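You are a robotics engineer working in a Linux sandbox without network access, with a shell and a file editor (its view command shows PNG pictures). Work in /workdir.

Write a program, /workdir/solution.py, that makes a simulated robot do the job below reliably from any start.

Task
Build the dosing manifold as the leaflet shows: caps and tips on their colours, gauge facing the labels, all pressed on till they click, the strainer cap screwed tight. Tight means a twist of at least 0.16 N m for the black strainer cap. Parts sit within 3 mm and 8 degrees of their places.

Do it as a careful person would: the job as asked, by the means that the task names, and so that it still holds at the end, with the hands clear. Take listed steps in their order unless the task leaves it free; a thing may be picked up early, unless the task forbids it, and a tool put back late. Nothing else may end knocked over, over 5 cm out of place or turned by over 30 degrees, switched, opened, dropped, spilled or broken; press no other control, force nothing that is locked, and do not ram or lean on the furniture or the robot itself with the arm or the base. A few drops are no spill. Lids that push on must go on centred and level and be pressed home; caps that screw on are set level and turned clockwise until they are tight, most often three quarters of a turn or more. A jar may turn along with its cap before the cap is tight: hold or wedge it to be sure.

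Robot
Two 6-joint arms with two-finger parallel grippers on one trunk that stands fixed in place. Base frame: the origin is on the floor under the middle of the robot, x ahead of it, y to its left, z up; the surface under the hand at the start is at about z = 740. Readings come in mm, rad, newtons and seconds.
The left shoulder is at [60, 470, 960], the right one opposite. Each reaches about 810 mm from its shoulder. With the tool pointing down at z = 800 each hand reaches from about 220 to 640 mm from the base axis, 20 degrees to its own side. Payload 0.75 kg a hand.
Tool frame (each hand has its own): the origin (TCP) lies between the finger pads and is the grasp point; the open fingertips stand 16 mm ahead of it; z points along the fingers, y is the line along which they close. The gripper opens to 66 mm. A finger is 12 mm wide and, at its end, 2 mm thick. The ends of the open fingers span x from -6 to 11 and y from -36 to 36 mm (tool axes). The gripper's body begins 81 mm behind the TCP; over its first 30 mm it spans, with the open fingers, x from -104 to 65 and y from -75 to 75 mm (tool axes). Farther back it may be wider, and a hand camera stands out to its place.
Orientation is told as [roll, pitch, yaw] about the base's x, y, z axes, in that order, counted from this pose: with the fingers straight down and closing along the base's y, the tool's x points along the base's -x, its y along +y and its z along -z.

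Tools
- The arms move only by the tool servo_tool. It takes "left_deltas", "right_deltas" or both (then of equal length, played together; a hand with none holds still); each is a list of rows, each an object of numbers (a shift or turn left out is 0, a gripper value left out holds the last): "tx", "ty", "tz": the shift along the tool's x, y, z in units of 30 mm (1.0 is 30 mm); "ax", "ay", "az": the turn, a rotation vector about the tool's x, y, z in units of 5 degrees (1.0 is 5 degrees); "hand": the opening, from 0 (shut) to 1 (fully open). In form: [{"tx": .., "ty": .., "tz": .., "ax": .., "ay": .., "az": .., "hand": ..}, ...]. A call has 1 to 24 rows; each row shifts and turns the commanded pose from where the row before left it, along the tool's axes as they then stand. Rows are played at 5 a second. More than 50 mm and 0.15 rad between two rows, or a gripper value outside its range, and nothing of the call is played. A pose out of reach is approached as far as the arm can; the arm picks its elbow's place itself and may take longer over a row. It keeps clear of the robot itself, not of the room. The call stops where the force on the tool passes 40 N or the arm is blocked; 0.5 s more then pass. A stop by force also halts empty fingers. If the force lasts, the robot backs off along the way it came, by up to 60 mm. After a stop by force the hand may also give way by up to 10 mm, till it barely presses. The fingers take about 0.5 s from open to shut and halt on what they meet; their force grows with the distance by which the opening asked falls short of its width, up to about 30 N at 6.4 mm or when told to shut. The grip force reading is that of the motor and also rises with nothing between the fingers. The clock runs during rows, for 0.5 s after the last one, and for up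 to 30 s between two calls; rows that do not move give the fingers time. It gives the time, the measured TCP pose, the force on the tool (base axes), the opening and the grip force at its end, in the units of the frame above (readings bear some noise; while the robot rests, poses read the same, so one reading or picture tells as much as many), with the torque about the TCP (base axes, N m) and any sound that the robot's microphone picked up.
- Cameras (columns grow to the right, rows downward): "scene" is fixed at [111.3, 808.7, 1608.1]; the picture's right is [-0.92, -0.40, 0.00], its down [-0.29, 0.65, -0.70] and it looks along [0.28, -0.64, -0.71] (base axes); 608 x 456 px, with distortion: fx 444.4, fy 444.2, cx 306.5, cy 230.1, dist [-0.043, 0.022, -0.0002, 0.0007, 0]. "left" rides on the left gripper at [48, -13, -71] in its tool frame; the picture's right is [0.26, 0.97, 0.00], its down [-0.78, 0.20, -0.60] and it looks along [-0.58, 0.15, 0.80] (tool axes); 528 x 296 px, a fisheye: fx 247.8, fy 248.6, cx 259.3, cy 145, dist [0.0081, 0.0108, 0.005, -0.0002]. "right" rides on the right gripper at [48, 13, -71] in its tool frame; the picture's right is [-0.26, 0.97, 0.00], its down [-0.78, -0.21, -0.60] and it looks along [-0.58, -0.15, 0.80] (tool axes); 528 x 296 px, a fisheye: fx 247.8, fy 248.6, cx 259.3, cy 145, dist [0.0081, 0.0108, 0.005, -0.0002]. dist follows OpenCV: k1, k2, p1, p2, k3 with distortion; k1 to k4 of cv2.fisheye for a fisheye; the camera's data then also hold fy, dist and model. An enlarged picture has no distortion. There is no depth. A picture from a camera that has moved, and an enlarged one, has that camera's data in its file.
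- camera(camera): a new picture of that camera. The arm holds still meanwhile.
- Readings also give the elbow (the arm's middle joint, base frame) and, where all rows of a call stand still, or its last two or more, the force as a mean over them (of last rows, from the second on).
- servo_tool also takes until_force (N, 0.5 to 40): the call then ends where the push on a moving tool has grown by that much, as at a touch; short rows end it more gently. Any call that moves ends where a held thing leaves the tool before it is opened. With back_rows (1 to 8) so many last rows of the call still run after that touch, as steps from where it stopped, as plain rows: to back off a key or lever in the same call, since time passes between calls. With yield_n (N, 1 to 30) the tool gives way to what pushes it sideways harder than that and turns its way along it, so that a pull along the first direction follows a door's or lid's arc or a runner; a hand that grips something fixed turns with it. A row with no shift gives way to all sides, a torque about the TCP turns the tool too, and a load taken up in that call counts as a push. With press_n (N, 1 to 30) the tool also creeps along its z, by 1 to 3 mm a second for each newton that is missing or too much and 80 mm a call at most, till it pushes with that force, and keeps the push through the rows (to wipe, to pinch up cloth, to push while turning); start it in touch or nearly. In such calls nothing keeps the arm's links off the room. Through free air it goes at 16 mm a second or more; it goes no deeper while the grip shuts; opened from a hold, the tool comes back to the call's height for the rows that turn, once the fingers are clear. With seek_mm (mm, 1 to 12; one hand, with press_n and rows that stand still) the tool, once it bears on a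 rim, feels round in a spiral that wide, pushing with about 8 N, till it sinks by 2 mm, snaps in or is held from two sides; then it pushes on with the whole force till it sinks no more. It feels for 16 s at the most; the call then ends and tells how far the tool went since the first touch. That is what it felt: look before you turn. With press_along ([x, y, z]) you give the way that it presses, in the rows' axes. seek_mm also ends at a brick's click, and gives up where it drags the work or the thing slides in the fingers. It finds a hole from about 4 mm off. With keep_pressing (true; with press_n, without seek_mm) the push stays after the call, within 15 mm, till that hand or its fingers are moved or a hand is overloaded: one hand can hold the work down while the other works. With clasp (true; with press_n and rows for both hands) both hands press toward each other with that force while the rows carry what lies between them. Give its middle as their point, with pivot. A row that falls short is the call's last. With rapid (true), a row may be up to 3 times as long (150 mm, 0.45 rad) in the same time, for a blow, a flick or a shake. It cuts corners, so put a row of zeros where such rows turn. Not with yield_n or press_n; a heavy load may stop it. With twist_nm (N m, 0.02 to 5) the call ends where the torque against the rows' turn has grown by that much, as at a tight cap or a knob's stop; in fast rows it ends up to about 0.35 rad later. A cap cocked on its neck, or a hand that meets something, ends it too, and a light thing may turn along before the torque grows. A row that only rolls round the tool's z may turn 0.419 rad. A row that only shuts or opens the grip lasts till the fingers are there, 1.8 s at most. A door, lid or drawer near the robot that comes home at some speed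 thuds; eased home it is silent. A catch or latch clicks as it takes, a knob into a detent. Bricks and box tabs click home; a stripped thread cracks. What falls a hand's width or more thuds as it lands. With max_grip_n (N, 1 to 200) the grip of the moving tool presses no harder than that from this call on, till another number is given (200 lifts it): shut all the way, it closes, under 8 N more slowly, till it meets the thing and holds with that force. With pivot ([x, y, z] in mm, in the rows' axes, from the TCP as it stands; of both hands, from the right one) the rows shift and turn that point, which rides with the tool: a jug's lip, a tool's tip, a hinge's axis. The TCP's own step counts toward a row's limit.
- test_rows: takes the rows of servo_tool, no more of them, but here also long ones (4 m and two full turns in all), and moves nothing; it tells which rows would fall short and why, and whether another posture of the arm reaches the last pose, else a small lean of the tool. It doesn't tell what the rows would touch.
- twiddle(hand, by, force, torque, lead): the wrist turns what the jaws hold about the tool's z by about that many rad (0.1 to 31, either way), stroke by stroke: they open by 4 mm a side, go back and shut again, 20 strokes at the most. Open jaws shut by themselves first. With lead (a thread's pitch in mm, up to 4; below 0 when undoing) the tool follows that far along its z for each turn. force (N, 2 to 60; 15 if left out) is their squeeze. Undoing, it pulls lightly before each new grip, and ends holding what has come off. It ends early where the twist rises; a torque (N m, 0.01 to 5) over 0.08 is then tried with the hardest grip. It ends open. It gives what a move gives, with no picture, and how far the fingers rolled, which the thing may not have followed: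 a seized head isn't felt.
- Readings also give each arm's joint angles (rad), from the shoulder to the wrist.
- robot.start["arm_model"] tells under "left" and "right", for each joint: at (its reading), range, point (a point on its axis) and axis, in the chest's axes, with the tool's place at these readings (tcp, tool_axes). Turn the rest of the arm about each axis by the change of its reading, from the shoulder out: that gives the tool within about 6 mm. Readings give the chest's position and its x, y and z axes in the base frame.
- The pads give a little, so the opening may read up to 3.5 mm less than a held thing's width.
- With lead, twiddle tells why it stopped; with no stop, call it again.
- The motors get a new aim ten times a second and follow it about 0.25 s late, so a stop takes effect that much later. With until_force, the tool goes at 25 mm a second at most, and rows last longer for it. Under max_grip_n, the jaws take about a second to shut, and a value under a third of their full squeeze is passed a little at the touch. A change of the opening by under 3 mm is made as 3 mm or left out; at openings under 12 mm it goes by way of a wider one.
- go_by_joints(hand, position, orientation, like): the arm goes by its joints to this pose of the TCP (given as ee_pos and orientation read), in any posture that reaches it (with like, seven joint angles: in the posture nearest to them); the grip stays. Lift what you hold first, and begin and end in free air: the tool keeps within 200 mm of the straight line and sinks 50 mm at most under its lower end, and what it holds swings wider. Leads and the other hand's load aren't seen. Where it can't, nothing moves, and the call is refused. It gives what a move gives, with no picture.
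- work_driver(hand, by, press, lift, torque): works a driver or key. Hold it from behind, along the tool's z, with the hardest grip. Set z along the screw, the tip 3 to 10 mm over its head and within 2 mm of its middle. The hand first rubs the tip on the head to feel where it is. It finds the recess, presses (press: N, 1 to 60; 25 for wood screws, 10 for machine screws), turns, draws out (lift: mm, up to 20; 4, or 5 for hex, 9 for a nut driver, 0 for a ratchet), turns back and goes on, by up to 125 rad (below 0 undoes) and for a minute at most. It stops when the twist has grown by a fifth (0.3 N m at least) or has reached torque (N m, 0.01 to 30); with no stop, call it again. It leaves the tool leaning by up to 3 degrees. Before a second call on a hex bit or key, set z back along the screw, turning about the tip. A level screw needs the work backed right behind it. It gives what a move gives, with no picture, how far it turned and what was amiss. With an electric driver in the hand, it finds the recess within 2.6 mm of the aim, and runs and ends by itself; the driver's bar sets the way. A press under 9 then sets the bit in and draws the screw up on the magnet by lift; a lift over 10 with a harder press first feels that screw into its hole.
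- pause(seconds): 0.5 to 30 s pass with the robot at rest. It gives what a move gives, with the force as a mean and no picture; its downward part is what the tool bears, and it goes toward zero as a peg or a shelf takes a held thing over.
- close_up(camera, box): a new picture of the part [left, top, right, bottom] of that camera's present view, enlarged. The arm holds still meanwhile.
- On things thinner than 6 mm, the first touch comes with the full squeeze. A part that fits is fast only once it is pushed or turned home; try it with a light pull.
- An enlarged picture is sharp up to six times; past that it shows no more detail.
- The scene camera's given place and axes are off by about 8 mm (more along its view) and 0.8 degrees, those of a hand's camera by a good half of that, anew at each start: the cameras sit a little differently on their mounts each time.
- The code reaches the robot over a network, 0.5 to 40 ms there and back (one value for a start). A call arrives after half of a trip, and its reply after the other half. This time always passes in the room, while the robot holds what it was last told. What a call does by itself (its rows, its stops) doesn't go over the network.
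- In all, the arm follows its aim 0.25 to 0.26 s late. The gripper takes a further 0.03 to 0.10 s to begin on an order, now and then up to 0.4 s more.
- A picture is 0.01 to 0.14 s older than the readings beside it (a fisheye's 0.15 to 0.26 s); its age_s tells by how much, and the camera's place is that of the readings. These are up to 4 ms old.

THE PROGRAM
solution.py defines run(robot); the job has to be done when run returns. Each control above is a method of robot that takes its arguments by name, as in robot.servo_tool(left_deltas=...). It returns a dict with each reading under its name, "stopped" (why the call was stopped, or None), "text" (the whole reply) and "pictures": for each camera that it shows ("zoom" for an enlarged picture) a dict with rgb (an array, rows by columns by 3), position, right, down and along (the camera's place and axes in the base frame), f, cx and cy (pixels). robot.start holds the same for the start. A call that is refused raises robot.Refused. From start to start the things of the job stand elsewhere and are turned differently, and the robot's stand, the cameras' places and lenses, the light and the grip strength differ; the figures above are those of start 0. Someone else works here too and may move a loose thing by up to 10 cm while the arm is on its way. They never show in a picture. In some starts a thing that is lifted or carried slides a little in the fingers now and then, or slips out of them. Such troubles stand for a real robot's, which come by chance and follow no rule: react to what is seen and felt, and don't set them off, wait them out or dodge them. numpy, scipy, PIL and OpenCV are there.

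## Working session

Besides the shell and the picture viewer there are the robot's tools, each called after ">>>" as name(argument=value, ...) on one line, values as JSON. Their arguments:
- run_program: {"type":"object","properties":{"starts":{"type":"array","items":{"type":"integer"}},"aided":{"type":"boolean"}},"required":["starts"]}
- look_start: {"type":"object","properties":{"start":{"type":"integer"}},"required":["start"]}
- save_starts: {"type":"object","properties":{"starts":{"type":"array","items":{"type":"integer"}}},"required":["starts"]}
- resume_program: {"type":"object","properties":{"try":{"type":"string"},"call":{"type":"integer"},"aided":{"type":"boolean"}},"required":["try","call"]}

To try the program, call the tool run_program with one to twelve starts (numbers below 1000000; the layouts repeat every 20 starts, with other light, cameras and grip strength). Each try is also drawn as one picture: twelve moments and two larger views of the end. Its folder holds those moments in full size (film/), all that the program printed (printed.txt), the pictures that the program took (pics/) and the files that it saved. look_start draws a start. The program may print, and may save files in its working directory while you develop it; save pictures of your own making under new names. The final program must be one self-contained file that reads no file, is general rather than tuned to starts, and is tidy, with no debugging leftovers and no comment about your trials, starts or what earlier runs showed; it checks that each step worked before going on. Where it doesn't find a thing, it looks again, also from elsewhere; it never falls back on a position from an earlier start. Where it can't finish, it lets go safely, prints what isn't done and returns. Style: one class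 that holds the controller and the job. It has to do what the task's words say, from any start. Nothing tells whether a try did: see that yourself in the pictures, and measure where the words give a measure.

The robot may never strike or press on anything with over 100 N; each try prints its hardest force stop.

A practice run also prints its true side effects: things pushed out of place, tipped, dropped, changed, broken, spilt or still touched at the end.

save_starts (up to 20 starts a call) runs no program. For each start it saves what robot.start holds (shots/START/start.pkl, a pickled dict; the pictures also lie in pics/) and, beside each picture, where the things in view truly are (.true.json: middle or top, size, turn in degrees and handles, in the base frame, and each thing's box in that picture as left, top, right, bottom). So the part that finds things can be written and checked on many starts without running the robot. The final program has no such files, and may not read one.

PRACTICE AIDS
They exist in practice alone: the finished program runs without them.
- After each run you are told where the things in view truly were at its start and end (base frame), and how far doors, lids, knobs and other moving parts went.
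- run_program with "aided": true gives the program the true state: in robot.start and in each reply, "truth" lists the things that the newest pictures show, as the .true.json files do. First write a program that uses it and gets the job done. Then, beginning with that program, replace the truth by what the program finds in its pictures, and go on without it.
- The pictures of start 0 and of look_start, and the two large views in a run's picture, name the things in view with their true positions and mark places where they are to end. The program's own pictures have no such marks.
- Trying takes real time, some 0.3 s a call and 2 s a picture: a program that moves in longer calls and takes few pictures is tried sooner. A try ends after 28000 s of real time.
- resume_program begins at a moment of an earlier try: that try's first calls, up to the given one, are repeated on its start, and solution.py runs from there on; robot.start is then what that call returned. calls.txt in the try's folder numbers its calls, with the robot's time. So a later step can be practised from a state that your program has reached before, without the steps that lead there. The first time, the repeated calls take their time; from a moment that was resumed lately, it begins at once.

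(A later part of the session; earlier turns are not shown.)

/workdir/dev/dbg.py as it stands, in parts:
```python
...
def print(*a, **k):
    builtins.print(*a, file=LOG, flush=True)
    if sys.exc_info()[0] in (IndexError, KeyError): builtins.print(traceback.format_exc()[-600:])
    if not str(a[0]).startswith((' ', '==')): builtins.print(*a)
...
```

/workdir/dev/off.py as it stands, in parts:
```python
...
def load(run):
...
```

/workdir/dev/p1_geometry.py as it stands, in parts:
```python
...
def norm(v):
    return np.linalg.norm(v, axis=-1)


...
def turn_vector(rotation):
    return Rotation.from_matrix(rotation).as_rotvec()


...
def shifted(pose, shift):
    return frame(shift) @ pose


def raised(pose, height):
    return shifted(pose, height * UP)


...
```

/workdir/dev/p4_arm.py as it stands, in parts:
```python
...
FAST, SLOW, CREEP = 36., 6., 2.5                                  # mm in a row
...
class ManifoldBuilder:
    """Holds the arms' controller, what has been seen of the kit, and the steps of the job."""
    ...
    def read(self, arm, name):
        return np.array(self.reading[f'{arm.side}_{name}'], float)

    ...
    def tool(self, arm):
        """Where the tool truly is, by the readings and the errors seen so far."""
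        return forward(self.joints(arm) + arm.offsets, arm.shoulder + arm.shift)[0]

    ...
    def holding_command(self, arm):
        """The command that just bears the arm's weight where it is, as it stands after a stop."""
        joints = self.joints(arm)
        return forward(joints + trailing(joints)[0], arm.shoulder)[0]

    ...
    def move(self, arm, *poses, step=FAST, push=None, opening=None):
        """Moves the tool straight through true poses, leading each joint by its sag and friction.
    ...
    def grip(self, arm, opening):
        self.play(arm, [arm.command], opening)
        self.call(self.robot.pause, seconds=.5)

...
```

>>> save_starts(starts=[3020,3021,3022,3023,3024,3025,3026,3027,3028,3029,3030,3031,3032,3033,3034,3035,3036,3037,3038,3039])

```text
shots/3020: start.pkl, pics/000_scene.true.json, pics/000_right.true.json, pics/000_left.true.json
shots/3021: start.pkl, pics/000_scene.true.json, pics/000_right.true.json, pics/000_left.true.json
shots/3022: start.pkl, pics/000_scene.true.json, pics/000_right.true.json, pics/000_left.true.json
shots/3023: start.pkl, pics/000_scene.true.json, pics/000_right.true.json, pics/000_left.true.json
shots/3024: start.pkl, pics/000_scene.true.json, pics/000_right.true.json, pics/000_left.true.json
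shots/3025: start.pkl, pics/000_scene.true.json, pics/000_right.true.json, pics/000_left.true.json
shots/3026: start.pkl, pics/000_scene.true.json, pics/000_right.true.json, pics/000_left.true.json
shots/3027: start.pkl, pics/000_scene.true.json, pics/000_right.true.json, pics/000_left.true.json
shots/3028: start.pkl, pics/000_scene.true.json, pics/000_right.true.json, pics/000_left.true.json
shots/3029: start.pkl, pics/000_scene.true.json, pics/000_right.true.json, pics/000_left.true.json
shots/3030: start.pkl, pics/000_scene.true.json, pics/000_right.true.json, pics/000_left.true.json
shots/3031: start.pkl, pics/000_scene.true.json, pics/000_right.true.json, pics/000_left.true.json
shots/3032: start.pkl, pics/000_scene.true.json, pics/000_right.true.json, pics/000_left.true.json
shots/3033: start.pkl, pics/000_scene.true.json, pics/000_right.true.json, pics/000_left.true.json
shots/3034: start.pkl, pics/000_scene.true.json, pics/000_right.true.json, pics/000_left.true.json
shots/3035: start.pkl, pics/000_scene.true.json, pics/000_right.true.json, pics/000_left.true.json
shots/3036: start.pkl, pics/000_scene.true.json, pics/000_right.true.json, pics/000_left.true.json
shots/3037: start.pkl, pics/000_scene.true.json, pics/000_right.true.json, pics/000_left.true.json
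shots/3038: start.pkl, pics/000_scene.true.json, pics/000_right.true.json, pics/000_left.true.json
shots/3039: start.pkl, pics/000_scene.true.json, pics/000_right.true.json, pics/000_left.true.json
```

>>> save_starts(starts=[3040,3041,3042,3043,3044,3045,3046,3047,3048,3049,3050,3051,3052,3053,3054,3055,3056,3057,3058,3059])

```text
shots/3040: start.pkl, pics/000_scene.true.json, pics/000_right.true.json, pics/000_left.true.json
shots/3041: start.pkl, pics/000_scene.true.json, pics/000_right.true.json, pics/000_left.true.json
shots/3042: start.pkl, pics/000_scene.true.json, pics/000_right.true.json, pics/000_left.true.json
shots/3043: start.pkl, pics/000_scene.true.json, pics/000_right.true.json, pics/000_left.true.json
shots/3044: start.pkl, pics/000_scene.true.json, pics/000_right.true.json, pics/000_left.true.json
shots/3045: start.pkl, pics/000_scene.true.json, pics/000_right.true.json, pics/000_left.true.json
shots/3046: start.pkl, pics/000_scene.true.json, pics/000_right.true.json, pics/000_left.true.json
shots/3047: start.pkl, pics/000_scene.true.json, pics/000_right.true.json, pics/000_left.true.json
shots/3048: start.pkl, pics/000_scene.true.json, pics/000_right.true.json, pics/000_left.true.json
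shots/3049: start.pkl, pics/000_scene.true.json, pics/000_right.true.json, pics/000_left.true.json
shots/3050: start.pkl, pics/000_scene.true.json, pics/000_right.true.json, pics/000_left.true.json
shots/3051: start.pkl, pics/000_scene.true.json, pics/000_right.true.json, pics/000_left.true.json
shots/3052: start.pkl, pics/000_scene.true.json, pics/000_right.true.json, pics/000_left.true.json
shots/3053: start.pkl, pics/000_scene.true.json, pics/000_right.true.json, pics/000_left.true.json
shots/3054: start.pkl, pics/000_scene.true.json, pics/000_right.true.json, pics/000_left.true.json
shots/3055: start.pkl, pics/000_scene.true.json, pics/000_right.true.json, pics/000_left.true.json
shots/3056: start.pkl, pics/000_scene.true.json, pics/000_right.true.json, pics/000_left.true.json
shots/3057: start.pkl, pics/000_scene.true.json, pics/000_right.true.json, pics/000_left.true.json
shots/3058: start.pkl, pics/000_scene.true.json, pics/000_right.true.json, pics/000_left.true.json
shots/3059: start.pkl, pics/000_scene.true.json, pics/000_right.true.json, pics/000_left.true.json
```

>>> save_starts(starts=[3060,3061,3062,3063,3064,3065,3066,3067,3068,3069,3070,3071,3072,3073,3074,3075,3076,3077,3078,3079])

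```text
shots/3060: start.pkl, pics/000_scene.true.json, pics/000_right.true.json, pics/000_left.true.json
shots/3061: start.pkl, pics/000_scene.true.json, pics/000_right.true.json, pics/000_left.true.json
shots/3062: start.pkl, pics/000_scene.true.json, pics/000_right.true.json, pics/000_left.true.json
shots/3063: start.pkl, pics/000_scene.true.json, pics/000_right.true.json, pics/000_left.true.json
shots/3064: start.pkl, pics/000_scene.true.json, pics/000_right.true.json, pics/000_left.true.json
shots/3065: start.pkl, pics/000_scene.true.json, pics/000_right.true.json, pics/000_left.true.json
shots/3066: start.pkl, pics/000_scene.true.json, pics/000_right.true.json, pics/000_left.true.json
shots/3067: start.pkl, pics/000_scene.true.json, pics/000_right.true.json, pics/000_left.true.json
shots/3068: start.pkl, pics/000_scene.true.json, pics/000_right.true.json, pics/000_left.true.json
shots/3069: start.pkl, pics/000_scene.true.json, pics/000_right.true.json, pics/000_left.true.json
shots/3070: start.pkl, pics/000_scene.true.json, pics/000_right.true.json, pics/000_left.true.json
shots/3071: start.pkl, pics/000_scene.true.json, pics/000_right.true.json, pics/000_left.true.json
shots/3072: start.pkl, pics/000_scene.true.json, pics/000_right.true.json, pics/000_left.true.json
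shots/3073: start.pkl, pics/000_scene.true.json, pics/000_right.true.json, pics/000_left.true.json
shots/3074: start.pkl, pics/000_scene.true.json, pics/000_right.true.json, pics/000_left.true.json
shots/3075: start.pkl, pics/000_scene.true.json, pics/000_right.true.json, pics/000_left.true.json
shots/3076: start.pkl, pics/000_scene.true.json, pics/000_right.true.json, pics/000_left.true.json
shots/3077: start.pkl, pics/000_scene.true.json, pics/000_right.true.json, pics/000_left.true.json
shots/3078: start.pkl, pics/000_scene.true.json, pics/000_right.true.json, pics/000_left.true.json
shots/3079: start.pkl, pics/000_scene.true.json, pics/000_right.true.json, pics/000_left.true.json
```

```bash
cd /workdir/runs; python - <<'E'
import pickle,glob,numpy as np
R=[]
for f in sorted(glob.glob('/workdir/shots/30*/start.pkl'),key=lambda f:int(f.split('/')[-2])):
    s=pickle.load(open(f,'rb')); p=s['left_ee_pos']; R.append([*p,*s['right_ee_pos']])
    if p[1]>300 and (abs(p[0]-366)>8 or abs(p[1]-663)>6 or np.linalg.norm(s['left_contact_force'])>4 or p[2]<1045) or np.abs(s['right_orientation']).max()>.03: print(f.split('/')[-2],p,s['left_contact_force'],s['left_orientation'],s['right_ee_pos'])
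R=np.array(R); print(R.min(0),R.max(0))
E
```

```text
3011 [389.9, 609.2, 1098.5] [-1.8, -2.9, 3.0] [0.031, -0.11, -0.201] [346.4, -233.4, 1016.4]
3016 [412.5, 626.1, 1140.9] [-3.9, -5.4, 1.3] [0.213, -0.192, -0.115] [352.0, -222.4, 1047.3]
3017 [284.6, 611.6, 1044.1] [0.8, -0.8, 0.6] [-0.012, 0.019, 0.002] [400.8, -272.6, 1051.5]
3018 [391.3, 645.9, 1138.4] [-3.2, -2.4, 0.0] [0.161, -0.222, -0.174] [445.3, -303.0, 1024.7]
3023 [426.3, 621.1, 1137.2] [-3.1, -3.8, -2.6] [0.22, -0.283, -0.347] [326.6, -260.2, 1080.8]
3025 [371.5, 602.2, 1079.1] [-1.1, -3.1, 3.8] [-0.032, -0.035, -0.084] [412.9, -245.5, 1017.4]
3032 [371.5, 629.2, 1134.2] [-0.2, -1.3, 2.2] [-0.016, -0.029, -0.042] [365.3, -201.3, 1029.2]
3033 [284.6, 612.4, 1043.8] [0.0, -1.0, -0.4] [-0.009, 0.021, 0.002] [353.2, -222.8, 1017.7]
3049 [284.4, 612.1, 1042.4] [-0.6, 0.1, -0.2] [-0.009, 0.019, 0.002] [419.0, -324.4, 999.1]
3070 [284.5, 611.9, 1045.3] [-0.6, 0.2, -0.6] [-0.011, 0.018, 0.002] [463.1, -357.1, 1019.1]
3072 [386.4, 628.0, 1135.6] [2.3, -4.6, 3.8] [0.074, -0.209, 0.089] [362.7, -205.9, 1042.0]
[ 280.8   41.3  973.6  292.4 -357.1  998.5] [ 426.3  665.4 1140.9  463.1 -166.9 1106.3]
```

```bash
cd /workdir/dev; cp p[1-6]_[gvmajr]*.py bak8/; ./mk.sh p1_geometry.py p2_vision.py p3_models.py p4_arm.py p5_job.py dbg.py p6_run.py; python -c "import ast;ast.parse(open('/workdir/solution.py').read())"; tail -3 ../solution.py
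```

```text
def run(robot):
    ManifoldBuilder(robot).build()
```

>>> run_program(starts=[3011,3016,3017,3018,3023,3025,3032,3049,3072])

```text
start 3011: the program ran to its end; ended at 1538 s after 1021 calls; force stops 0; side effects: none; picture: runs/048_start3011/film.png
truly, at the start (base frame, mm): white venturi insert middle [615.0, 205.0, 766.0], turned -90.0 degrees; white venturi insert middle [615.0, 140.0, 766.0], turned -90.0 degrees; white venturi insert middle [615.0, -270.0, 766.0], turned -90.0 degrees; white venturi insert middle [615.0, -335.0, 766.0], turned -90.0 degrees; steel mesh strainer middle [625.0, 60.0, 766.0], turned -90.0 degrees; red valve cap middle [450.0, -275.0, 770.0], turned -90.0 degrees; red metering tip middle [525.0, 220.0, 763.0], turned -90.0 degrees; yellow valve cap middle [450.0, 145.0, 770.0], turned -90.0 degrees; yellow metering tip middle [525.0, -350.0, 763.0], turned -90.0 degrees; blue valve cap middle [450.0, -350.0, 770.0], turned -90.0 degrees; blue metering tip middle [525.0, 150.0, 763.0], turned -90.0 degrees; green valve cap middle [450.0, 220.0, 770.0], turned -90.0 degrees; green metering tip middle [525.0, -280.0, 763.0], turned -90.0 degrees; black strainer cap middle [625.0, -65.0, 769.0], turned -90.0 degrees; pressure gauge middle [625.0, -185.0, 784.0], turned -90.0 degrees; manifold block middle [490.0, -62.0, 780.0], turned -90.0 degrees
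truly, at the end (base frame, mm): white venturi insert middle [510.0, -6.0, 809.0], turned -112.0 degrees; white venturi insert middle [511.0, -62.0, 809.0], turned -106.0 degrees; white venturi insert middle [512.0, -119.0, 808.0], turned -74.0 degrees; white venturi insert middle [513.0, -175.0, 809.0], turned -72.0 degrees; steel mesh strainer middle [464.0, 49.0, 806.0], turned -102.0 degrees; red valve cap middle [511.0, -7.0, 811.0], turned -82.0 degrees; red metering tip middle [465.0, -7.0, 807.0], turned -101.0 degrees; yellow valve cap middle [511.0, -63.0, 811.0], turned -91.0 degrees; yellow metering tip middle [465.0, -63.0, 807.0], turned -62.0 degrees; blue valve cap middle [512.0, -119.0, 811.0], turned -70.0 degrees; blue metering tip middle [466.0, -119.0, 807.0], turned -81.0 degrees; green valve cap middle [513.0, -175.0, 811.0], turned -138.0 degrees; green metering tip middle [467.0, -175.0, 807.0], turned -78.0 degrees; black strainer cap middle [464.0, 48.0, 809.0], turned -43.0 degrees; pressure gauge middle [510.0, 49.0, 828.0], turned -90.0 degrees; teal work t-shirt middle [561.0, 394.0, 786.0], its own corners (two of the hem, then the upper outer ends) [[604.0, 492.0, 742.0], [585.0, 460.0, 741.0], [521.0, 491.0, 770.0], [535.0, 490.0, 744.0]], the middle of its top edge [539.0, 335.0, 819.0], 12% lying open
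The manifold is built.

start 3016: the program ran to its end; ended at 86 s after 54 calls; force stops 15, the hardest at 44 N; side effects: cart bathroom is still touched; picture: runs/048_start3016/film.png
truly, at the start (base frame, mm): white venturi insert middle [615.0, 205.0, 766.0], turned -90.0 degrees; white venturi insert middle [615.0, 140.0, 766.0], turned -90.0 degrees; white venturi insert middle [615.0, -270.0, 766.0], turned -90.0 degrees; white venturi insert middle [615.0, -335.0, 766.0], turned -90.0 degrees; steel mesh strainer middle [625.0, 60.0, 766.0], turned -90.0 degrees; red valve cap middle [450.0, -275.0, 770.0], turned -90.0 degrees; red metering tip middle [525.0, 220.0, 763.0], turned -90.0 degrees; yellow valve cap middle [450.0, 145.0, 770.0], turned -90.0 degrees; yellow metering tip middle [525.0, -350.0, 763.0], turned -90.0 degrees; blue valve cap middle [450.0, -350.0, 770.0], turned -90.0 degrees; blue metering tip middle [525.0, 150.0, 763.0], turned -90.0 degrees; green valve cap middle [450.0, 220.0, 770.0], turned -90.0 degrees; green metering tip middle [525.0, -280.0, 763.0], turned -90.0 degrees; black strainer cap middle [625.0, -65.0, 769.0], turned -90.0 degrees; pressure gauge middle [625.0, -185.0, 784.0], turned -90.0 degrees; manifold block middle [490.0, -62.0, 780.0], turned -90.0 degrees
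truly, at the end (base frame, mm): white venturi insert middle [615.0, 205.0, 766.0], turned -90.0 degrees; white venturi insert middle [615.0, 140.0, 766.0], turned -90.0 degrees; white venturi insert middle [615.0, -270.0, 766.0], turned -90.0 degrees; white venturi insert middle [615.0, -335.0, 766.0], turned -90.0 degrees; steel mesh strainer middle [625.0, 60.0, 766.0], turned -90.0 degrees; red valve cap middle [450.0, -275.0, 770.0], turned -90.0 degrees; red metering tip middle [525.0, 220.0, 763.0], turned -90.0 degrees; yellow valve cap middle [450.0, 145.0, 770.0], turned -90.0 degrees; yellow metering tip middle [525.0, -350.0, 763.0], turned -90.0 degrees; blue valve cap middle [450.0, -350.0, 770.0], turned -90.0 degrees; blue metering tip middle [525.0, 150.0, 763.0], turned -90.0 degrees; green valve cap middle [450.0, 220.0, 770.0], turned -90.0 degrees; green metering tip middle [525.0, -280.0, 763.0], turned -90.0 degrees; black strainer cap middle [625.0, -65.0, 769.0], turned -90.0 degrees; pressure gauge middle [625.0, -185.0, 784.0], turned -90.0 degrees; manifold block middle [490.0, -62.0, 780.0], turned -90.0 degrees
Setback with the first look round: the left hand is caught.
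Setback with the first look round: the left hand is caught.
Setback with the first look round: the left hand is caught.
Not done: insert for the red socket, insert for the yellow socket, insert for the blue socket, insert for the green socket, red cap, yellow cap, blue cap, green cap, red tip, yellow tip, blue tip, green tip, strainer, strainer cap, gauge.

start 3017: the program ran to its end; ended at 1464 s after 960 calls; force stops 0; side effects: none; picture: runs/048_start3017/film.png
truly, at the start (base frame, mm): white venturi insert middle [615.0, 205.0, 766.0], turned -90.0 degrees; white venturi insert middle [615.0, 140.0, 766.0], turned -90.0 degrees; white venturi insert middle [615.0, -270.0, 766.0], turned -90.0 degrees; white venturi insert middle [615.0, -335.0, 766.0], turned -90.0 degrees; steel mesh strainer middle [625.0, 60.0, 766.0], turned -90.0 degrees; red valve cap middle [450.0, -275.0, 770.0], turned -90.0 degrees; red metering tip middle [525.0, 220.0, 763.0], turned -90.0 degrees; yellow valve cap middle [450.0, 145.0, 770.0], turned -90.0 degrees; yellow metering tip middle [525.0, -350.0, 763.0], turned -90.0 degrees; blue valve cap middle [450.0, -350.0, 770.0], turned -90.0 degrees; blue metering tip middle [525.0, 150.0, 763.0], turned -90.0 degrees; green valve cap middle [450.0, 220.0, 770.0], turned -90.0 degrees; green metering tip middle [525.0, -280.0, 763.0], turned -90.0 degrees; black strainer cap middle [625.0, -65.0, 769.0], turned -90.0 degrees; pressure gauge middle [625.0, -185.0, 784.0], turned -90.0 degrees; manifold block middle [490.0, -62.0, 780.0], turned -90.0 degrees
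truly, at the end (base frame, mm): red valve cap middle [512.0, -8.0, 811.0], turned -66.0 degrees; red metering tip middle [466.0, -9.0, 807.0], turned -104.0 degrees; yellow valve cap middle [512.0, -64.0, 811.0], turned -126.0 degrees; yellow metering tip middle [466.0, -65.0, 807.0], turned -61.0 degrees; blue valve cap middle [513.0, -120.0, 811.0], turned -73.0 degrees; blue metering tip middle [467.0, -121.0, 807.0], turned -72.0 degrees; green valve cap middle [513.0, -176.0, 811.0], turned -145.0 degrees; green metering tip middle [467.0, -177.0, 807.0], turned -73.0 degrees; black strainer cap middle [466.0, 47.0, 809.0], turned -80.0 degrees; pressure gauge middle [512.0, 48.0, 828.0], turned -90.0 degrees; teal work t-shirt middle [561.0, 394.0, 786.0], its own corners (two of the hem, then the upper outer ends) [[604.0, 492.0, 742.0], [585.0, 460.0, 741.0], [521.0, 490.0, 770.0], [536.0, 490.0, 744.0]], the middle of its top edge [539.0, 335.0, 819.0], 12% lying open; manifold block middle [489.0, -62.0, 780.0], turned -90.0 degrees; orange towel middle [542.0, -520.0, 763.0], its own corners [[518.0, -564.0, 743.0], [651.0, -635.0, 751.0], [655.0, -569.0, 765.0], [405.0, -508.0, 743.0]], 26% lying open; dosing manifold kit board middle [540.0, -65.0, 751.0], turned -90.0 degrees
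The manifold is built.

start 3018: the program ran to its end; ended at 1545 s after 1025 calls; force stops 0; side effects: none; picture: runs/048_start3018/film.png
truly, at the start (base frame, mm): white venturi insert middle [615.0, 205.0, 766.0], turned -90.0 degrees; white venturi insert middle [615.0, 140.0, 766.0], turned -90.0 degrees; white venturi insert middle [615.0, -270.0, 766.0], turned -90.0 degrees; white venturi insert middle [615.0, -335.0, 766.0], turned -90.0 degrees; steel mesh strainer middle [625.0, 60.0, 766.0], turned -90.0 degrees; red valve cap middle [450.0, -275.0, 770.0], turned -90.0 degrees; red metering tip middle [525.0, 220.0, 763.0], turned -90.0 degrees; yellow valve cap middle [450.0, 145.0, 770.0], turned -90.0 degrees; yellow metering tip middle [525.0, -350.0, 763.0], turned -90.0 degrees; blue valve cap middle [450.0, -350.0, 770.0], turned -90.0 degrees; blue metering tip middle [525.0, 150.0, 763.0], turned -90.0 degrees; green valve cap middle [450.0, 220.0, 770.0], turned -90.0 degrees; green metering tip middle [525.0, -280.0, 763.0], turned -90.0 degrees; black strainer cap middle [625.0, -65.0, 769.0], turned -90.0 degrees; pressure gauge middle [625.0, -185.0, 784.0], turned -90.0 degrees; manifold block middle [490.0, -62.0, 780.0], turned -90.0 degrees
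truly, at the end (base frame, mm): white venturi insert middle [512.0, -8.0, 809.0], turned -113.0 degrees; white venturi insert middle [512.0, -64.0, 809.0], turned -112.0 degrees; steel mesh strainer middle [466.0, 47.0, 806.0], turned -104.0 degrees; red valve cap middle [513.0, -8.0, 811.0], turned -66.0 degrees; red metering tip middle [467.0, -9.0, 807.0], turned -105.0 degrees; yellow valve cap middle [513.0, -64.0, 811.0], turned -125.0 degrees; yellow metering tip middle [467.0, -65.0, 807.0], turned -92.0 degrees; blue valve cap middle [513.0, -120.0, 811.0], turned -69.0 degrees; blue metering tip middle [467.0, -121.0, 807.0], turned -80.0 degrees; green valve cap middle [513.0, -176.0, 811.0], turned -140.0 degrees; green metering tip middle [467.0, -177.0, 807.0], turned -76.0 degrees; black strainer cap middle [466.0, 47.0, 809.0], turned -48.0 degrees; pressure gauge middle [512.0, 48.0, 828.0], turned -90.0 degrees; teal work t-shirt middle [561.0, 394.0, 786.0], its own corners (two of the hem, then the upper outer ends) [[604.0, 492.0, 742.0], [585.0, 460.0, 741.0], [521.0, 490.0, 770.0], [536.0, 490.0, 744.0]], the middle of its top edge [539.0, 335.0, 819.0], 12% lying open; orange towel middle [542.0, -520.0, 763.0], its own corners [[518.0, -564.0, 743.0], [651.0, -635.0, 751.0], [655.0, -569.0, 765.0], [405.0, -508.0, 743.0]], 26% lying open; manifold block middle [490.0, -62.0, 780.0], turned -90.0 degrees
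The manifold is built.

start 3023: the program ran to its end; ended at 1671 s after 1101 calls; force stops 7, the hardest at 40 N; side effects: none; picture: runs/048_start3023/film.png
truly, at the start (base frame, mm): white venturi insert middle [615.0, 205.0, 766.0], turned -90.0 degrees; white venturi insert middle [615.0, 140.0, 766.0], turned -90.0 degrees; white venturi insert middle [615.0, -270.0, 766.0], turned -90.0 degrees; white venturi insert middle [615.0, -335.0, 766.0], turned -90.0 degrees; steel mesh strainer middle [625.0, 60.0, 766.0], turned -90.0 degrees; red valve cap middle [450.0, -275.0, 770.0], turned -90.0 degrees; red metering tip middle [525.0, 220.0, 763.0], turned -90.0 degrees; yellow valve cap middle [450.0, 145.0, 770.0], turned -90.0 degrees; yellow metering tip middle [525.0, -350.0, 763.0], turned -90.0 degrees; blue valve cap middle [450.0, -350.0, 770.0], turned -90.0 degrees; blue metering tip middle [525.0, 150.0, 763.0], turned -90.0 degrees; green valve cap middle [450.0, 220.0, 770.0], turned -90.0 degrees; green metering tip middle [525.0, -280.0, 763.0], turned -90.0 degrees; black strainer cap middle [625.0, -65.0, 769.0], turned -90.0 degrees; pressure gauge middle [625.0, -185.0, 784.0], turned -90.0 degrees; manifold block middle [490.0, -62.0, 780.0], turned -90.0 degrees
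truly, at the end (base frame, mm): white venturi insert middle [512.0, -8.0, 808.0], turned -116.0 degrees; white venturi insert middle [512.0, -64.0, 809.0], turned -80.0 degrees; steel mesh strainer middle [467.0, 47.0, 806.0], turned -102.0 degrees; red valve cap middle [512.0, -9.0, 811.0], turned -54.0 degrees; red metering tip middle [466.0, -9.0, 807.0], turned -113.0 degrees; yellow valve cap middle [512.0, -65.0, 811.0], turned -129.0 degrees; yellow metering tip middle [466.0, -65.0, 807.0], turned -65.0 degrees; blue valve cap middle [513.0, -121.0, 811.0], turned -70.0 degrees; blue metering tip middle [467.0, -121.0, 807.0], turned -130.0 degrees; green valve cap middle [513.0, -177.0, 811.0], turned -143.0 degrees; green metering tip middle [467.0, -177.0, 807.0], turned -76.0 degrees; black strainer cap middle [466.0, 47.0, 809.0], turned -75.0 degrees; pressure gauge middle [512.0, 47.0, 828.0], turned -91.0 degrees; teal work t-shirt middle [561.0, 394.0, 786.0], its own corners (two of the hem, then the upper outer ends) [[604.0, 492.0, 742.0], [585.0, 460.0, 741.0], [521.0, 490.0, 770.0], [536.0, 490.0, 744.0]], the middle of its top edge [539.0, 335.0, 819.0], 12% lying open; manifold block middle [489.0, -62.0, 780.0], turned -90.0 degrees; orange towel middle [542.0, -520.0, 763.0], its own corners [[518.0, -564.0, 743.0], [651.0, -635.0, 751.0], [655.0, -569.0, 765.0], [405.0, -508.0, 743.0]], 26% lying open
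Setback with the first look round: the left hand is caught.
Setback with the first look round: the left hand is caught.
The manifold is built.

start 3025: the program ran to its end; ended at 1451 s after 932 calls; force stops 0; side effects: none; picture: runs/048_start3025/film.png
truly, at the start (base frame, mm): white venturi insert middle [615.0, 205.0, 766.0], turned -90.0 degrees; white venturi insert middle [615.0, 140.0, 766.0], turned -90.0 degrees; white venturi insert middle [615.0, -270.0, 766.0], turned -90.0 degrees; white venturi insert middle [615.0, -335.0, 766.0], turned -90.0 degrees; steel mesh strainer middle [625.0, 60.0, 766.0], turned -90.0 degrees; red valve cap middle [450.0, -275.0, 770.0], turned -90.0 degrees; red metering tip middle [525.0, 220.0, 763.0], turned -90.0 degrees; yellow valve cap middle [450.0, 145.0, 770.0], turned -90.0 degrees; yellow metering tip middle [525.0, -350.0, 763.0], turned -90.0 degrees; blue valve cap middle [450.0, -350.0, 770.0], turned -90.0 degrees; blue metering tip middle [525.0, 150.0, 763.0], turned -90.0 degrees; green valve cap middle [450.0, 220.0, 770.0], turned -90.0 degrees; green metering tip middle [525.0, -280.0, 763.0], turned -90.0 degrees; black strainer cap middle [625.0, -65.0, 769.0], turned -90.0 degrees; pressure gauge middle [625.0, -185.0, 784.0], turned -90.0 degrees; manifold block middle [490.0, -62.0, 780.0], turned -90.0 degrees
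truly, at the end (base frame, mm): white venturi insert middle [511.0, -8.0, 809.0], turned -112.0 degrees; white venturi insert middle [512.0, -63.0, 809.0], turned -109.0 degrees; white venturi insert middle [512.0, -121.0, 809.0], turned -76.0 degrees; white venturi insert middle [513.0, -177.0, 808.0], turned -77.0 degrees; steel mesh strainer middle [466.0, 48.0, 806.0], turned -103.0 degrees; red valve cap middle [512.0, -8.0, 811.0], turned -87.0 degrees; red metering tip middle [466.0, -8.0, 807.0], turned -113.0 degrees; yellow valve cap middle [512.0, -64.0, 811.0], turned -135.0 degrees; yellow metering tip middle [466.0, -64.0, 807.0], turned -69.0 degrees; blue valve cap middle [513.0, -120.0, 811.0], turned -69.0 degrees; blue metering tip middle [467.0, -120.0, 808.0], turned -136.0 degrees; green valve cap middle [513.0, -176.0, 811.0], turned -143.0 degrees; green metering tip middle [467.0, -176.0, 807.0], turned -77.0 degrees; black strainer cap middle [465.0, 48.0, 809.0], turned -86.0 degrees; pressure gauge middle [511.0, 48.0, 828.0], turned -90.0 degrees; manifold block middle [489.0, -61.0, 780.0], turned -90.0 degrees
The manifold is built.

start 3032: the program ran to its end; ended at 1540 s after 1015 calls; force stops 0; side effects: none; picture: runs/048_start3032/film.png
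truly, at the start (base frame, mm): white venturi insert middle [615.0, 205.0, 766.0], turned -90.0 degrees; white venturi insert middle [615.0, 140.0, 766.0], turned -90.0 degrees; white venturi insert middle [615.0, -270.0, 766.0], turned -90.0 degrees; white venturi insert middle [615.0, -335.0, 766.0], turned -90.0 degrees; steel mesh strainer middle [625.0, 60.0, 766.0], turned -90.0 degrees; red valve cap middle [450.0, -275.0, 770.0], turned -90.0 degrees; red metering tip middle [525.0, 220.0, 763.0], turned -90.0 degrees; yellow valve cap middle [450.0, 145.0, 770.0], turned -90.0 degrees; yellow metering tip middle [525.0, -350.0, 763.0], turned -90.0 degrees; blue valve cap middle [450.0, -350.0, 770.0], turned -90.0 degrees; blue metering tip middle [525.0, 150.0, 763.0], turned -90.0 degrees; green valve cap middle [450.0, 220.0, 770.0], turned -90.0 degrees; green metering tip middle [525.0, -280.0, 763.0], turned -90.0 degrees; black strainer cap middle [625.0, -65.0, 769.0], turned -90.0 degrees; pressure gauge middle [625.0, -185.0, 784.0], turned -90.0 degrees; manifold block middle [490.0, -62.0, 780.0], turned -90.0 degrees
truly, at the end (base frame, mm): white venturi insert middle [511.0, -8.0, 808.0], turned -112.0 degrees; white venturi insert middle [512.0, -64.0, 809.0], turned -110.0 degrees; white venturi insert middle [512.0, -121.0, 809.0], turned -76.0 degrees; steel mesh strainer middle [466.0, 47.0, 806.0], turned -106.0 degrees; red valve cap middle [512.0, -8.0, 811.0], turned -48.0 degrees; red metering tip middle [466.0, -9.0, 807.0], turned -106.0 degrees; yellow valve cap middle [512.0, -64.0, 811.0], turned -127.0 degrees; yellow metering tip middle [466.0, -65.0, 807.0], turned -64.0 degrees; blue valve cap middle [513.0, -120.0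, 811.0], turned -70.0 degrees; blue metering tip middle [467.0, -121.0, 807.0], turned -130.0 degrees; green valve cap middle [513.0, -176.0, 811.0], turned -142.0 degrees; green metering tip middle [467.0, -177.0, 808.0], turned -77.0 degrees; black strainer cap middle [466.0, 47.0, 809.0], turned -84.0 degrees; pressure gauge middle [512.0, 48.0, 828.0], turned -90.0 degrees; manifold block middle [489.0, -61.0, 780.0], turned -90.0 degrees; teal work t-shirt middle [561.0, 394.0, 786.0], its own corners (two of the hem, then the upper outer ends) [[604.0, 492.0, 742.0], [585.0, 460.0, 741.0], [521.0, 491.0, 770.0], [535.0, 490.0, 744.0]], the middle of its top edge [539.0, 335.0, 819.0], 12% lying open
The manifold is built.

start 3049: the program ran to its end; ended at 1606 s after 1020 calls; force stops 0; side effects: none; picture: runs/048_start3049/film.png
truly, at the start (base frame, mm): white venturi insert middle [615.0, 205.0, 766.0], turned -90.0 degrees; white venturi insert middle [615.0, 140.0, 766.0], turned -90.0 degrees; white venturi insert middle [615.0, -270.0, 766.0], turned -90.0 degrees; white venturi insert middle [615.0, -335.0, 766.0], turned -90.0 degrees; steel mesh strainer middle [625.0, 60.0, 766.0], turned -90.0 degrees; red valve cap middle [450.0, -275.0, 770.0], turned -90.0 degrees; red metering tip middle [525.0, 220.0, 763.0], turned -90.0 degrees; yellow valve cap middle [450.0, 145.0, 770.0], turned -90.0 degrees; yellow metering tip middle [525.0, -350.0, 763.0], turned -90.0 degrees; blue valve cap middle [450.0, -350.0, 770.0], turned -90.0 degrees; blue metering tip middle [525.0, 150.0, 763.0], turned -90.0 degrees; green valve cap middle [450.0, 220.0, 770.0], turned -90.0 degrees; green metering tip middle [525.0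, -280.0, 763.0], turned -90.0 degrees; black strainer cap middle [625.0, -65.0, 769.0], turned -90.0 degrees; pressure gauge middle [625.0, -185.0, 784.0], turned -90.0 degrees; orange towel middle [542.0, -520.0, 763.0], its own corners [[518.0, -564.0, 743.0], [651.0, -635.0, 751.0], [655.0, -569.0, 765.0], [405.0, -508.0, 743.0]], 26% lying open
truly, at the end (base frame, mm): red valve cap middle [512.0, -8.0, 811.0], turned -68.0 degrees; red metering tip middle [466.0, -9.0, 808.0], turned -111.0 degrees; yellow valve cap middle [512.0, -64.0, 811.0], turned -127.0 degrees; yellow metering tip middle [466.0, -65.0, 807.0], turned -69.0 degrees; blue valve cap middle [513.0, -120.0, 811.0], turned -69.0 degrees; blue metering tip middle [467.0, -121.0, 807.0], turned -82.0 degrees; green valve cap middle [513.0, -176.0, 811.0], turned -141.0 degrees; green metering tip middle [467.0, -177.0, 807.0], turned -75.0 degrees; black strainer cap middle [466.0, 47.0, 809.0], turned -53.0 degrees; pressure gauge middle [512.0, 48.0, 828.0], turned -89.0 degrees; teal work t-shirt middle [561.0, 394.0, 786.0], its own corners (two of the hem, then the upper outer ends) [[604.0, 492.0, 742.0], [585.0, 460.0, 741.0], [521.0, 490.0, 770.0], [536.0, 490.0, 744.0]], the middle of its top edge [539.0, 335.0, 819.0], 12% lying open; manifold block middle [489.0, -61.0, 780.0], turned -90.0 degrees; orange towel middle [542.0, -520.0, 763.0], its own corners [[518.0, -564.0, 743.0], [651.0, -635.0, 751.0], [655.0, -569.0, 765.0], [405.0, -508.0, 743.0]], 26% lying open; dosing manifold kit board middle [540.0, -65.0, 751.0], turned -90.0 degrees
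Setback with the gauge: it slipped out of the fingers.
The manifold is built.

start 3072: the program ran to its end; ended at 1569 s after 1060 calls; force stops 7, the hardest at 40 N; side effects: none; picture: runs/048_start3072/film.png
truly, at the start (base frame, mm): white venturi insert middle [615.0, 205.0, 766.0], turned -90.0 degrees; white venturi insert middle [615.0, 140.0, 766.0], turned -90.0 degrees; white venturi insert middle [615.0, -270.0, 766.0], turned -90.0 degrees; white venturi insert middle [615.0, -335.0, 766.0], turned -90.0 degrees; steel mesh strainer middle [625.0, 60.0, 766.0], turned -90.0 degrees; red valve cap middle [450.0, -275.0, 770.0], turned -90.0 degrees; red metering tip middle [525.0, 220.0, 763.0], turned -90.0 degrees; yellow valve cap middle [450.0, 145.0, 770.0], turned -90.0 degrees; yellow metering tip middle [525.0, -350.0, 763.0], turned -90.0 degrees; blue valve cap middle [450.0, -350.0, 770.0], turned -90.0 degrees; blue metering tip middle [525.0, 150.0, 763.0], turned -90.0 degrees; green valve cap middle [450.0, 220.0, 770.0], turned -90.0 degrees; green metering tip middle [525.0, -280.0, 763.0], turned -90.0 degrees; black strainer cap middle [625.0, -65.0, 769.0], turned -90.0 degrees; pressure gauge middle [625.0, -185.0, 784.0], turned -90.0 degrees; manifold block middle [490.0, -62.0, 780.0], turned -90.0 degrees
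truly, at the end (base frame, mm): white venturi insert middle [511.0, -8.0, 808.0], turned -113.0 degrees; white venturi insert middle [512.0, -64.0, 809.0], turned -107.0 degrees; steel mesh strainer middle [465.0, 47.0, 806.0], turned -101.0 degrees; red valve cap middle [511.0, -8.0, 811.0], turned -52.0 degrees; red metering tip middle [465.0, -9.0, 807.0], turned -105.0 degrees; yellow valve cap middle [512.0, -64.0, 811.0], turned -127.0 degrees; yellow metering tip middle [466.0, -65.0, 807.0], turned -65.0 degrees; blue valve cap middle [512.0, -120.0, 811.0], turned -70.0 degrees; blue metering tip middle [466.0, -121.0, 807.0], turned -129.0 degrees; green valve cap middle [513.0, -176.0, 811.0], turned -142.0 degrees; green metering tip middle [467.0, -177.0, 807.0], turned -76.0 degrees; black strainer cap middle [465.0, 47.0, 809.0], turned -85.0 degrees; pressure gauge middle [511.0, 48.0, 828.0], turned -90.0 degrees; manifold block middle [489.0, -61.0, 780.0], turned -90.0 degrees; teal work t-shirt middle [561.0, 394.0, 786.0], its own corners (two of the hem, then the upper outer ends) [[604.0, 492.0, 742.0], [585.0, 460.0, 741.0], [521.0, 490.0, 770.0], [536.0, 490.0, 744.0]], the middle of its top edge [539.0, 335.0, 819.0], 12% lying open; orange towel middle [542.0, -520.0, 763.0], its own corners [[518.0, -564.0, 743.0], [651.0, -635.0, 751.0], [655.0, -569.0, 765.0], [405.0, -508.0, 743.0]], 26% lying open
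Setback with the first look round: the left hand is caught.
The manifold is built.
```

```bash
cd /workdir/runs; for s in 3016 3023 3072; do echo "## $s"; sed '/find_camera/,$d' 048_start$s/log.txt | cut -c5-88 | head -$([ $s = 3016 ] && echo 20 || echo 60) | tail -$([ $s = 3016 ] && echo 20 || echo 14); done; python - <<'E'
import cv2,numpy as np
rows=[]
for s in (3016,3023,3072):
    a=cv2.imread(f'/workdir/shots/{s}/pics/000_scene.png'); b=cv2.imread(f'/workdir/shots/{s}/pics/000_left.png')
    rows.append(np.hstack([cv2.resize(a[:130,:220],None,fx=3,fy=3,interpolation=cv2.INTER_CUBIC),cv2.resize(b,(696,390))]))
cv2.imwrite('/tmp/s.png',np.vstack(rows))
E
```

```text
## 3016
move 1 l d 11  err [  0.5  -0.5 -10.0] F [2.6 2.2 4.9] w 65.5 ['stopped in row 4 (le
move 3 l d 1  err [ 0.3 -0.9 -0.1] F [13.8  3.9 10.3] w 65.5  
move 5 l d 25  err [-0.0 23.6 -0.2] F [26.6 20.0  5.4] w 66.1  
move 7 l d 1  err [-0.1 -0.6  0.0] F [ 2.5  5.1 -3.2] w 66.1  
move 8 l d 15  err [14.5  0.6 -0.7] F [ -6.9  -3.3 -12.0] w 65.5 ['stopped in row 3 
move 9 l d 1  err [0.2 0.4 0.2] F [ -9.8  -3.2 -13.3] w 65.2  
move 11 l d 11  err [-0.0  0.7 -9.9] F [ 1.2 -0.5 -0.5] w 65.0 ['stopped in row 4 (l
move 12 l d 1  err [-0.3  0.2 -0.1] F [9.1 3.2 6.9] w 65.2  
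move 14 l d 25  err [-0.4 23.6 -0.7] F [17.1 21.1 -1.8] w 66.1  
move 16 l d 2  err [-0.3 -0.6  0.0] F [-2.7  2.2 -7.9] w 66.1  
move 17 l d 15  err [15.0  0.3 -1.0] F [ -6.1  -4.6 -10.9] w 65.2 ['stopped in row 4
move 19 l d 1  err [ 0.3  0.7 -0.1] F [ -8.1  -3.2 -11.8] w 65.2  
move 21 l d 11  err [ 0.1  0.1 -9.6] F [-15.0  -2.7 -26.4] w 65.0  
move 22 l d 1  err [-0.2 -0.2  0.1] F [11.7  3.9  0.6] w 65.0  
move 24 l d 25  err [-0.1 23.2 -0.4] F [18.9 20.9 -9.1] w 66.1  
move 26 l d 2  err [-0.1 -0.7  0.0] F [ -7.7   0.0 -17.7] w 65.8  
move 27 l d 15  err [14.7  0.3 -1.0] F [-1.5 -4.0 -6.6] w 65.5 ['stopped in row 4 (l
move 29 l d 1  err [ 0.5  0.8 -0.4] F [ -9.4  -4.1 -10.1] w 65.2  
ack with the first look round: the left hand is caught.
move 30 l d 11  err [ 0.0  0.8 -9.7] F [-4.8  0.9  0.0] w 65.0 ['stopped in row 4 (l
## 3023
move 73 l d 11  err [ 1.1 -0.1 -9.9] F [-11.0  -2.6 -18.8] w 65.0  
move 75 l d 2  err [0.3 0.0 0.2] F [12.3  5.6  4.5] w 65.0  
move 77 l d 25  err [-0.6 23.4 -0.7] F [27.8 21.4 -0.3] w 66.1  
move 79 l d 2  err [-0.9 -8.1  2.7] F [-8.4 -2.7 -7.4] w 65.4  
move 81 l d 15  err [ 0.9 -6.7  4.5] F [11.9  3.4  7.6] w 65.4  
move 82 l d 15  err [ 0.5 -3.8  2.4] F [11.5  3.9  8.3] w 65.4  
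move 84 l d 15  err [ 0.7 -2.7  1.4] F [9.8 3.0 8.5] w 65.4  
move 86 l d 15  err [-0.7 -3.0  1.5] F [9.7 2.6 6.9] w 65.4  
move 88 l d 15  err [-0.3 -3.4  0.7] F [9.7 3.0 5.9] w 65.4  
move 89 l d 15  err [-1.1 -2.5  1.7] F [8.2 2.5 6.7] w 65.4  
move 91 l d 15  err [ 1.0 -2.2  1.4] F [9.2 3.1 5.6] w 65.4  
move 93 l d 15  err [ 1.1 -2.3  1.6] F [8.8 3.0 6.1] w 65.4  
move 95 l d 11  err [-1.0 -0.7 -0.7] F [ -5.6  -3.0 -10.2] w 65.4  
move 101 l d 357  err [-0.9 -3.5  2.2] F [ 0.9 -1.8  4.8] w 65.4  
## 3072
move 32 l d 11  err [  1.3   0.2 -10.3] F [ -8.2  -5.9 -21.2] w 65.3  
move 34 l d 1  err [0.7 0.0 0.2] F [17.0  3.5  4.8] w 65.2  
move 35 l d 25  err [ 0.3 24.8 -0.9] F [ 0.6 -1.3 -4.7] w 65.3 ['stopped in row 6 (l
move 37 l d 1  err [0.8 0.3 0.0] F [-6.0 -5.1 -4.5] w 65.3  
move 38 l d 15  err [ 0.5 -0.7  0.5] F [10.1  4.2  4.7] w 65.5  
move 40 l d 15  err [-0.6 -0.3 -0.7] F [9.4 4.2 6.0] w 65.5  
move 42 l d 15  err [-0.5 -0.9 -0.6] F [6.4 3.3 3.6] w 65.5  
move 44 l d 15  err [-1.2  0.0 -1.1] F [7.8 4.2 5.3] w 65.5  
move 45 l d 15  err [ 0.6  0.1 -0.5] F [7.3 3.3 4.8] w 65.5  
move 47 l d 15  err [-0.5  0.0  0.9] F [7.7 3.5 4.3] w 65.5  
move 49 l d 11  err [ 0.3  0.2 -0.8] F [-4.7 -3.7 -7.0] w 65.5  
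move 50 l d 11  err [ 0.5  0.3 -0.2] F [-5.3 -4.1 -7.8] w 65.5  
move 52 l d 11  err [ 0.4  0.5 -1.1] F [-5.6 -4.1 -7.4] w 65.5  
move 58 l d 394  err [-2.8  0.0  0.2] F [ 0.1 -0.2  4.4] w 65.5  
```

View /tmp/s.png

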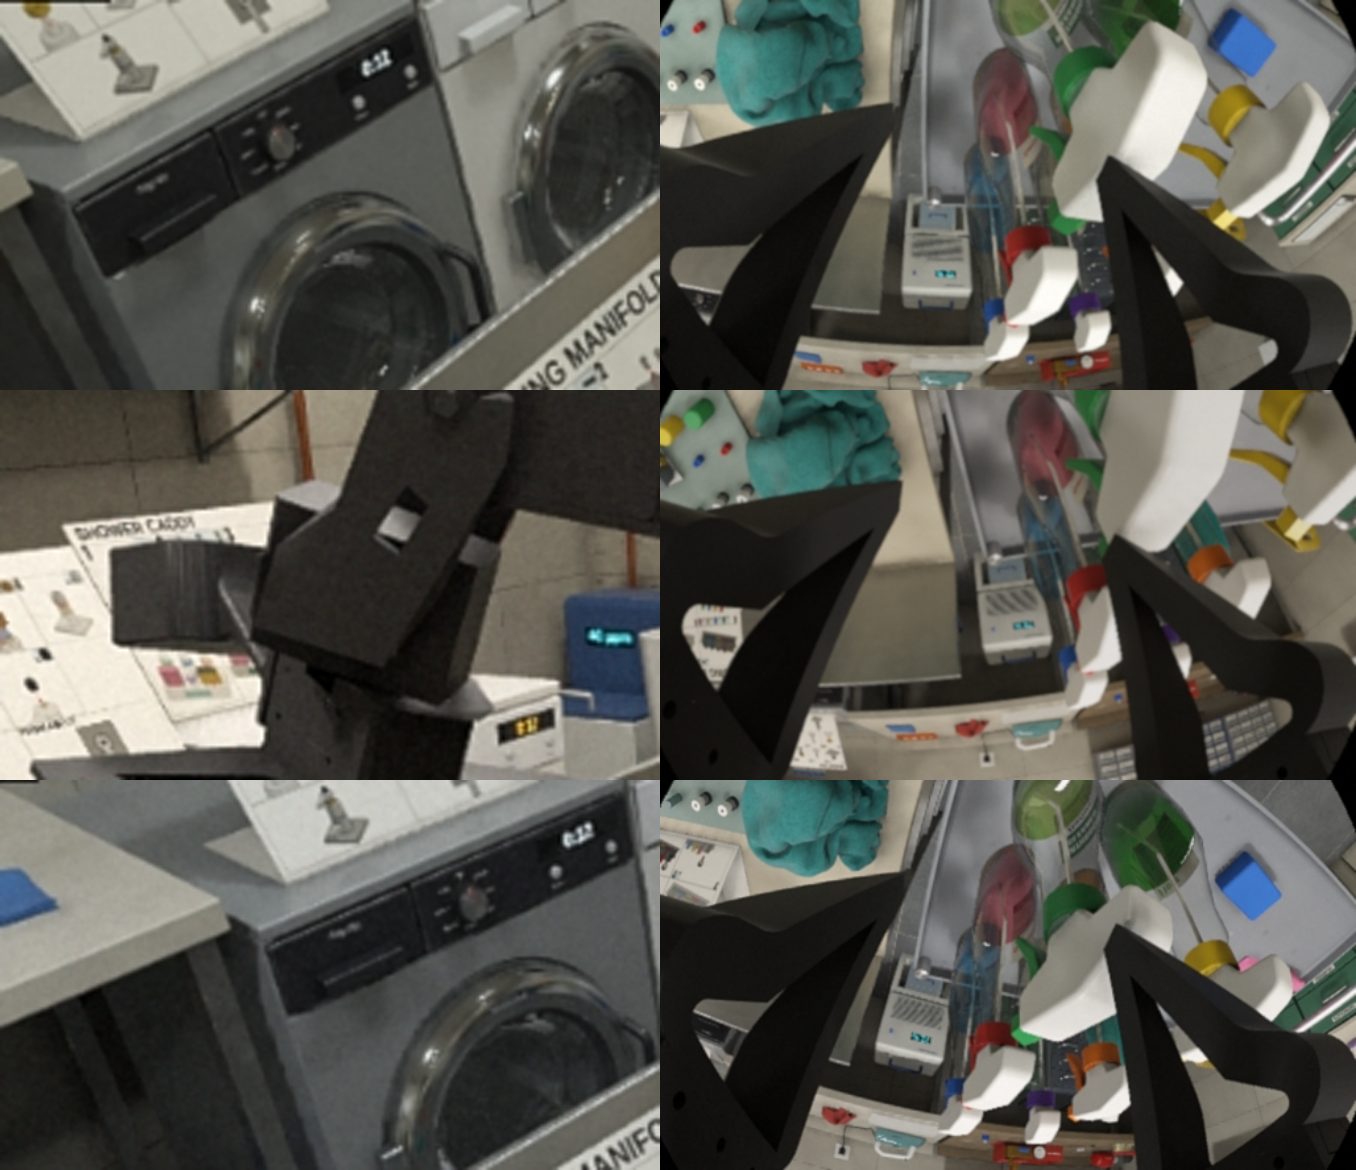

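```bash
cd /workdir/dev; cat > t_wake2.py <<'E'

def run(robot):
    b = ManifoldBuilder(robot)
    arm = b.arms[0]
    arm.command = b.holding_command(arm); arm.drift = 0
    start = b.tool(arm)
    def go(name, pose):
        try: b.move(arm, pose, step=CREEP, push=None)
        except RuntimeError as e: builtins.print('stop')
        arm.drift = 0
        builtins.print(name, (b.tool(arm) - start)[:3, 3], np.degrees(turn_vector(b.tool(arm)[:3, :3] @ start[:3, :3].T)), b.read(arm, 'contact_force'), b.read(arm, 'width'))
    for name, d in (('+y', (0, 8, 0)), ('+x', (6, 0, 0)), ('-z', (0, 0, -5)), ('+z', (0, 0, 5)), ('-x', (-6, 0, 0)), ('-y', (0, -8, 0))):
        go(name, shifted(start, d)); go('  back', start)
    for opening in (60, 50, 35):
        b.grip(arm, opening); go('grip %d' % opening, start)
        go(' +z', raised(start, 6)); go('  back', start)
E
./mk.sh p1_geometry.py p2_vision.py p3_models.py p4_arm.py p5_job.py dbg.py t_wake2.py
```

```text
(no output)
```

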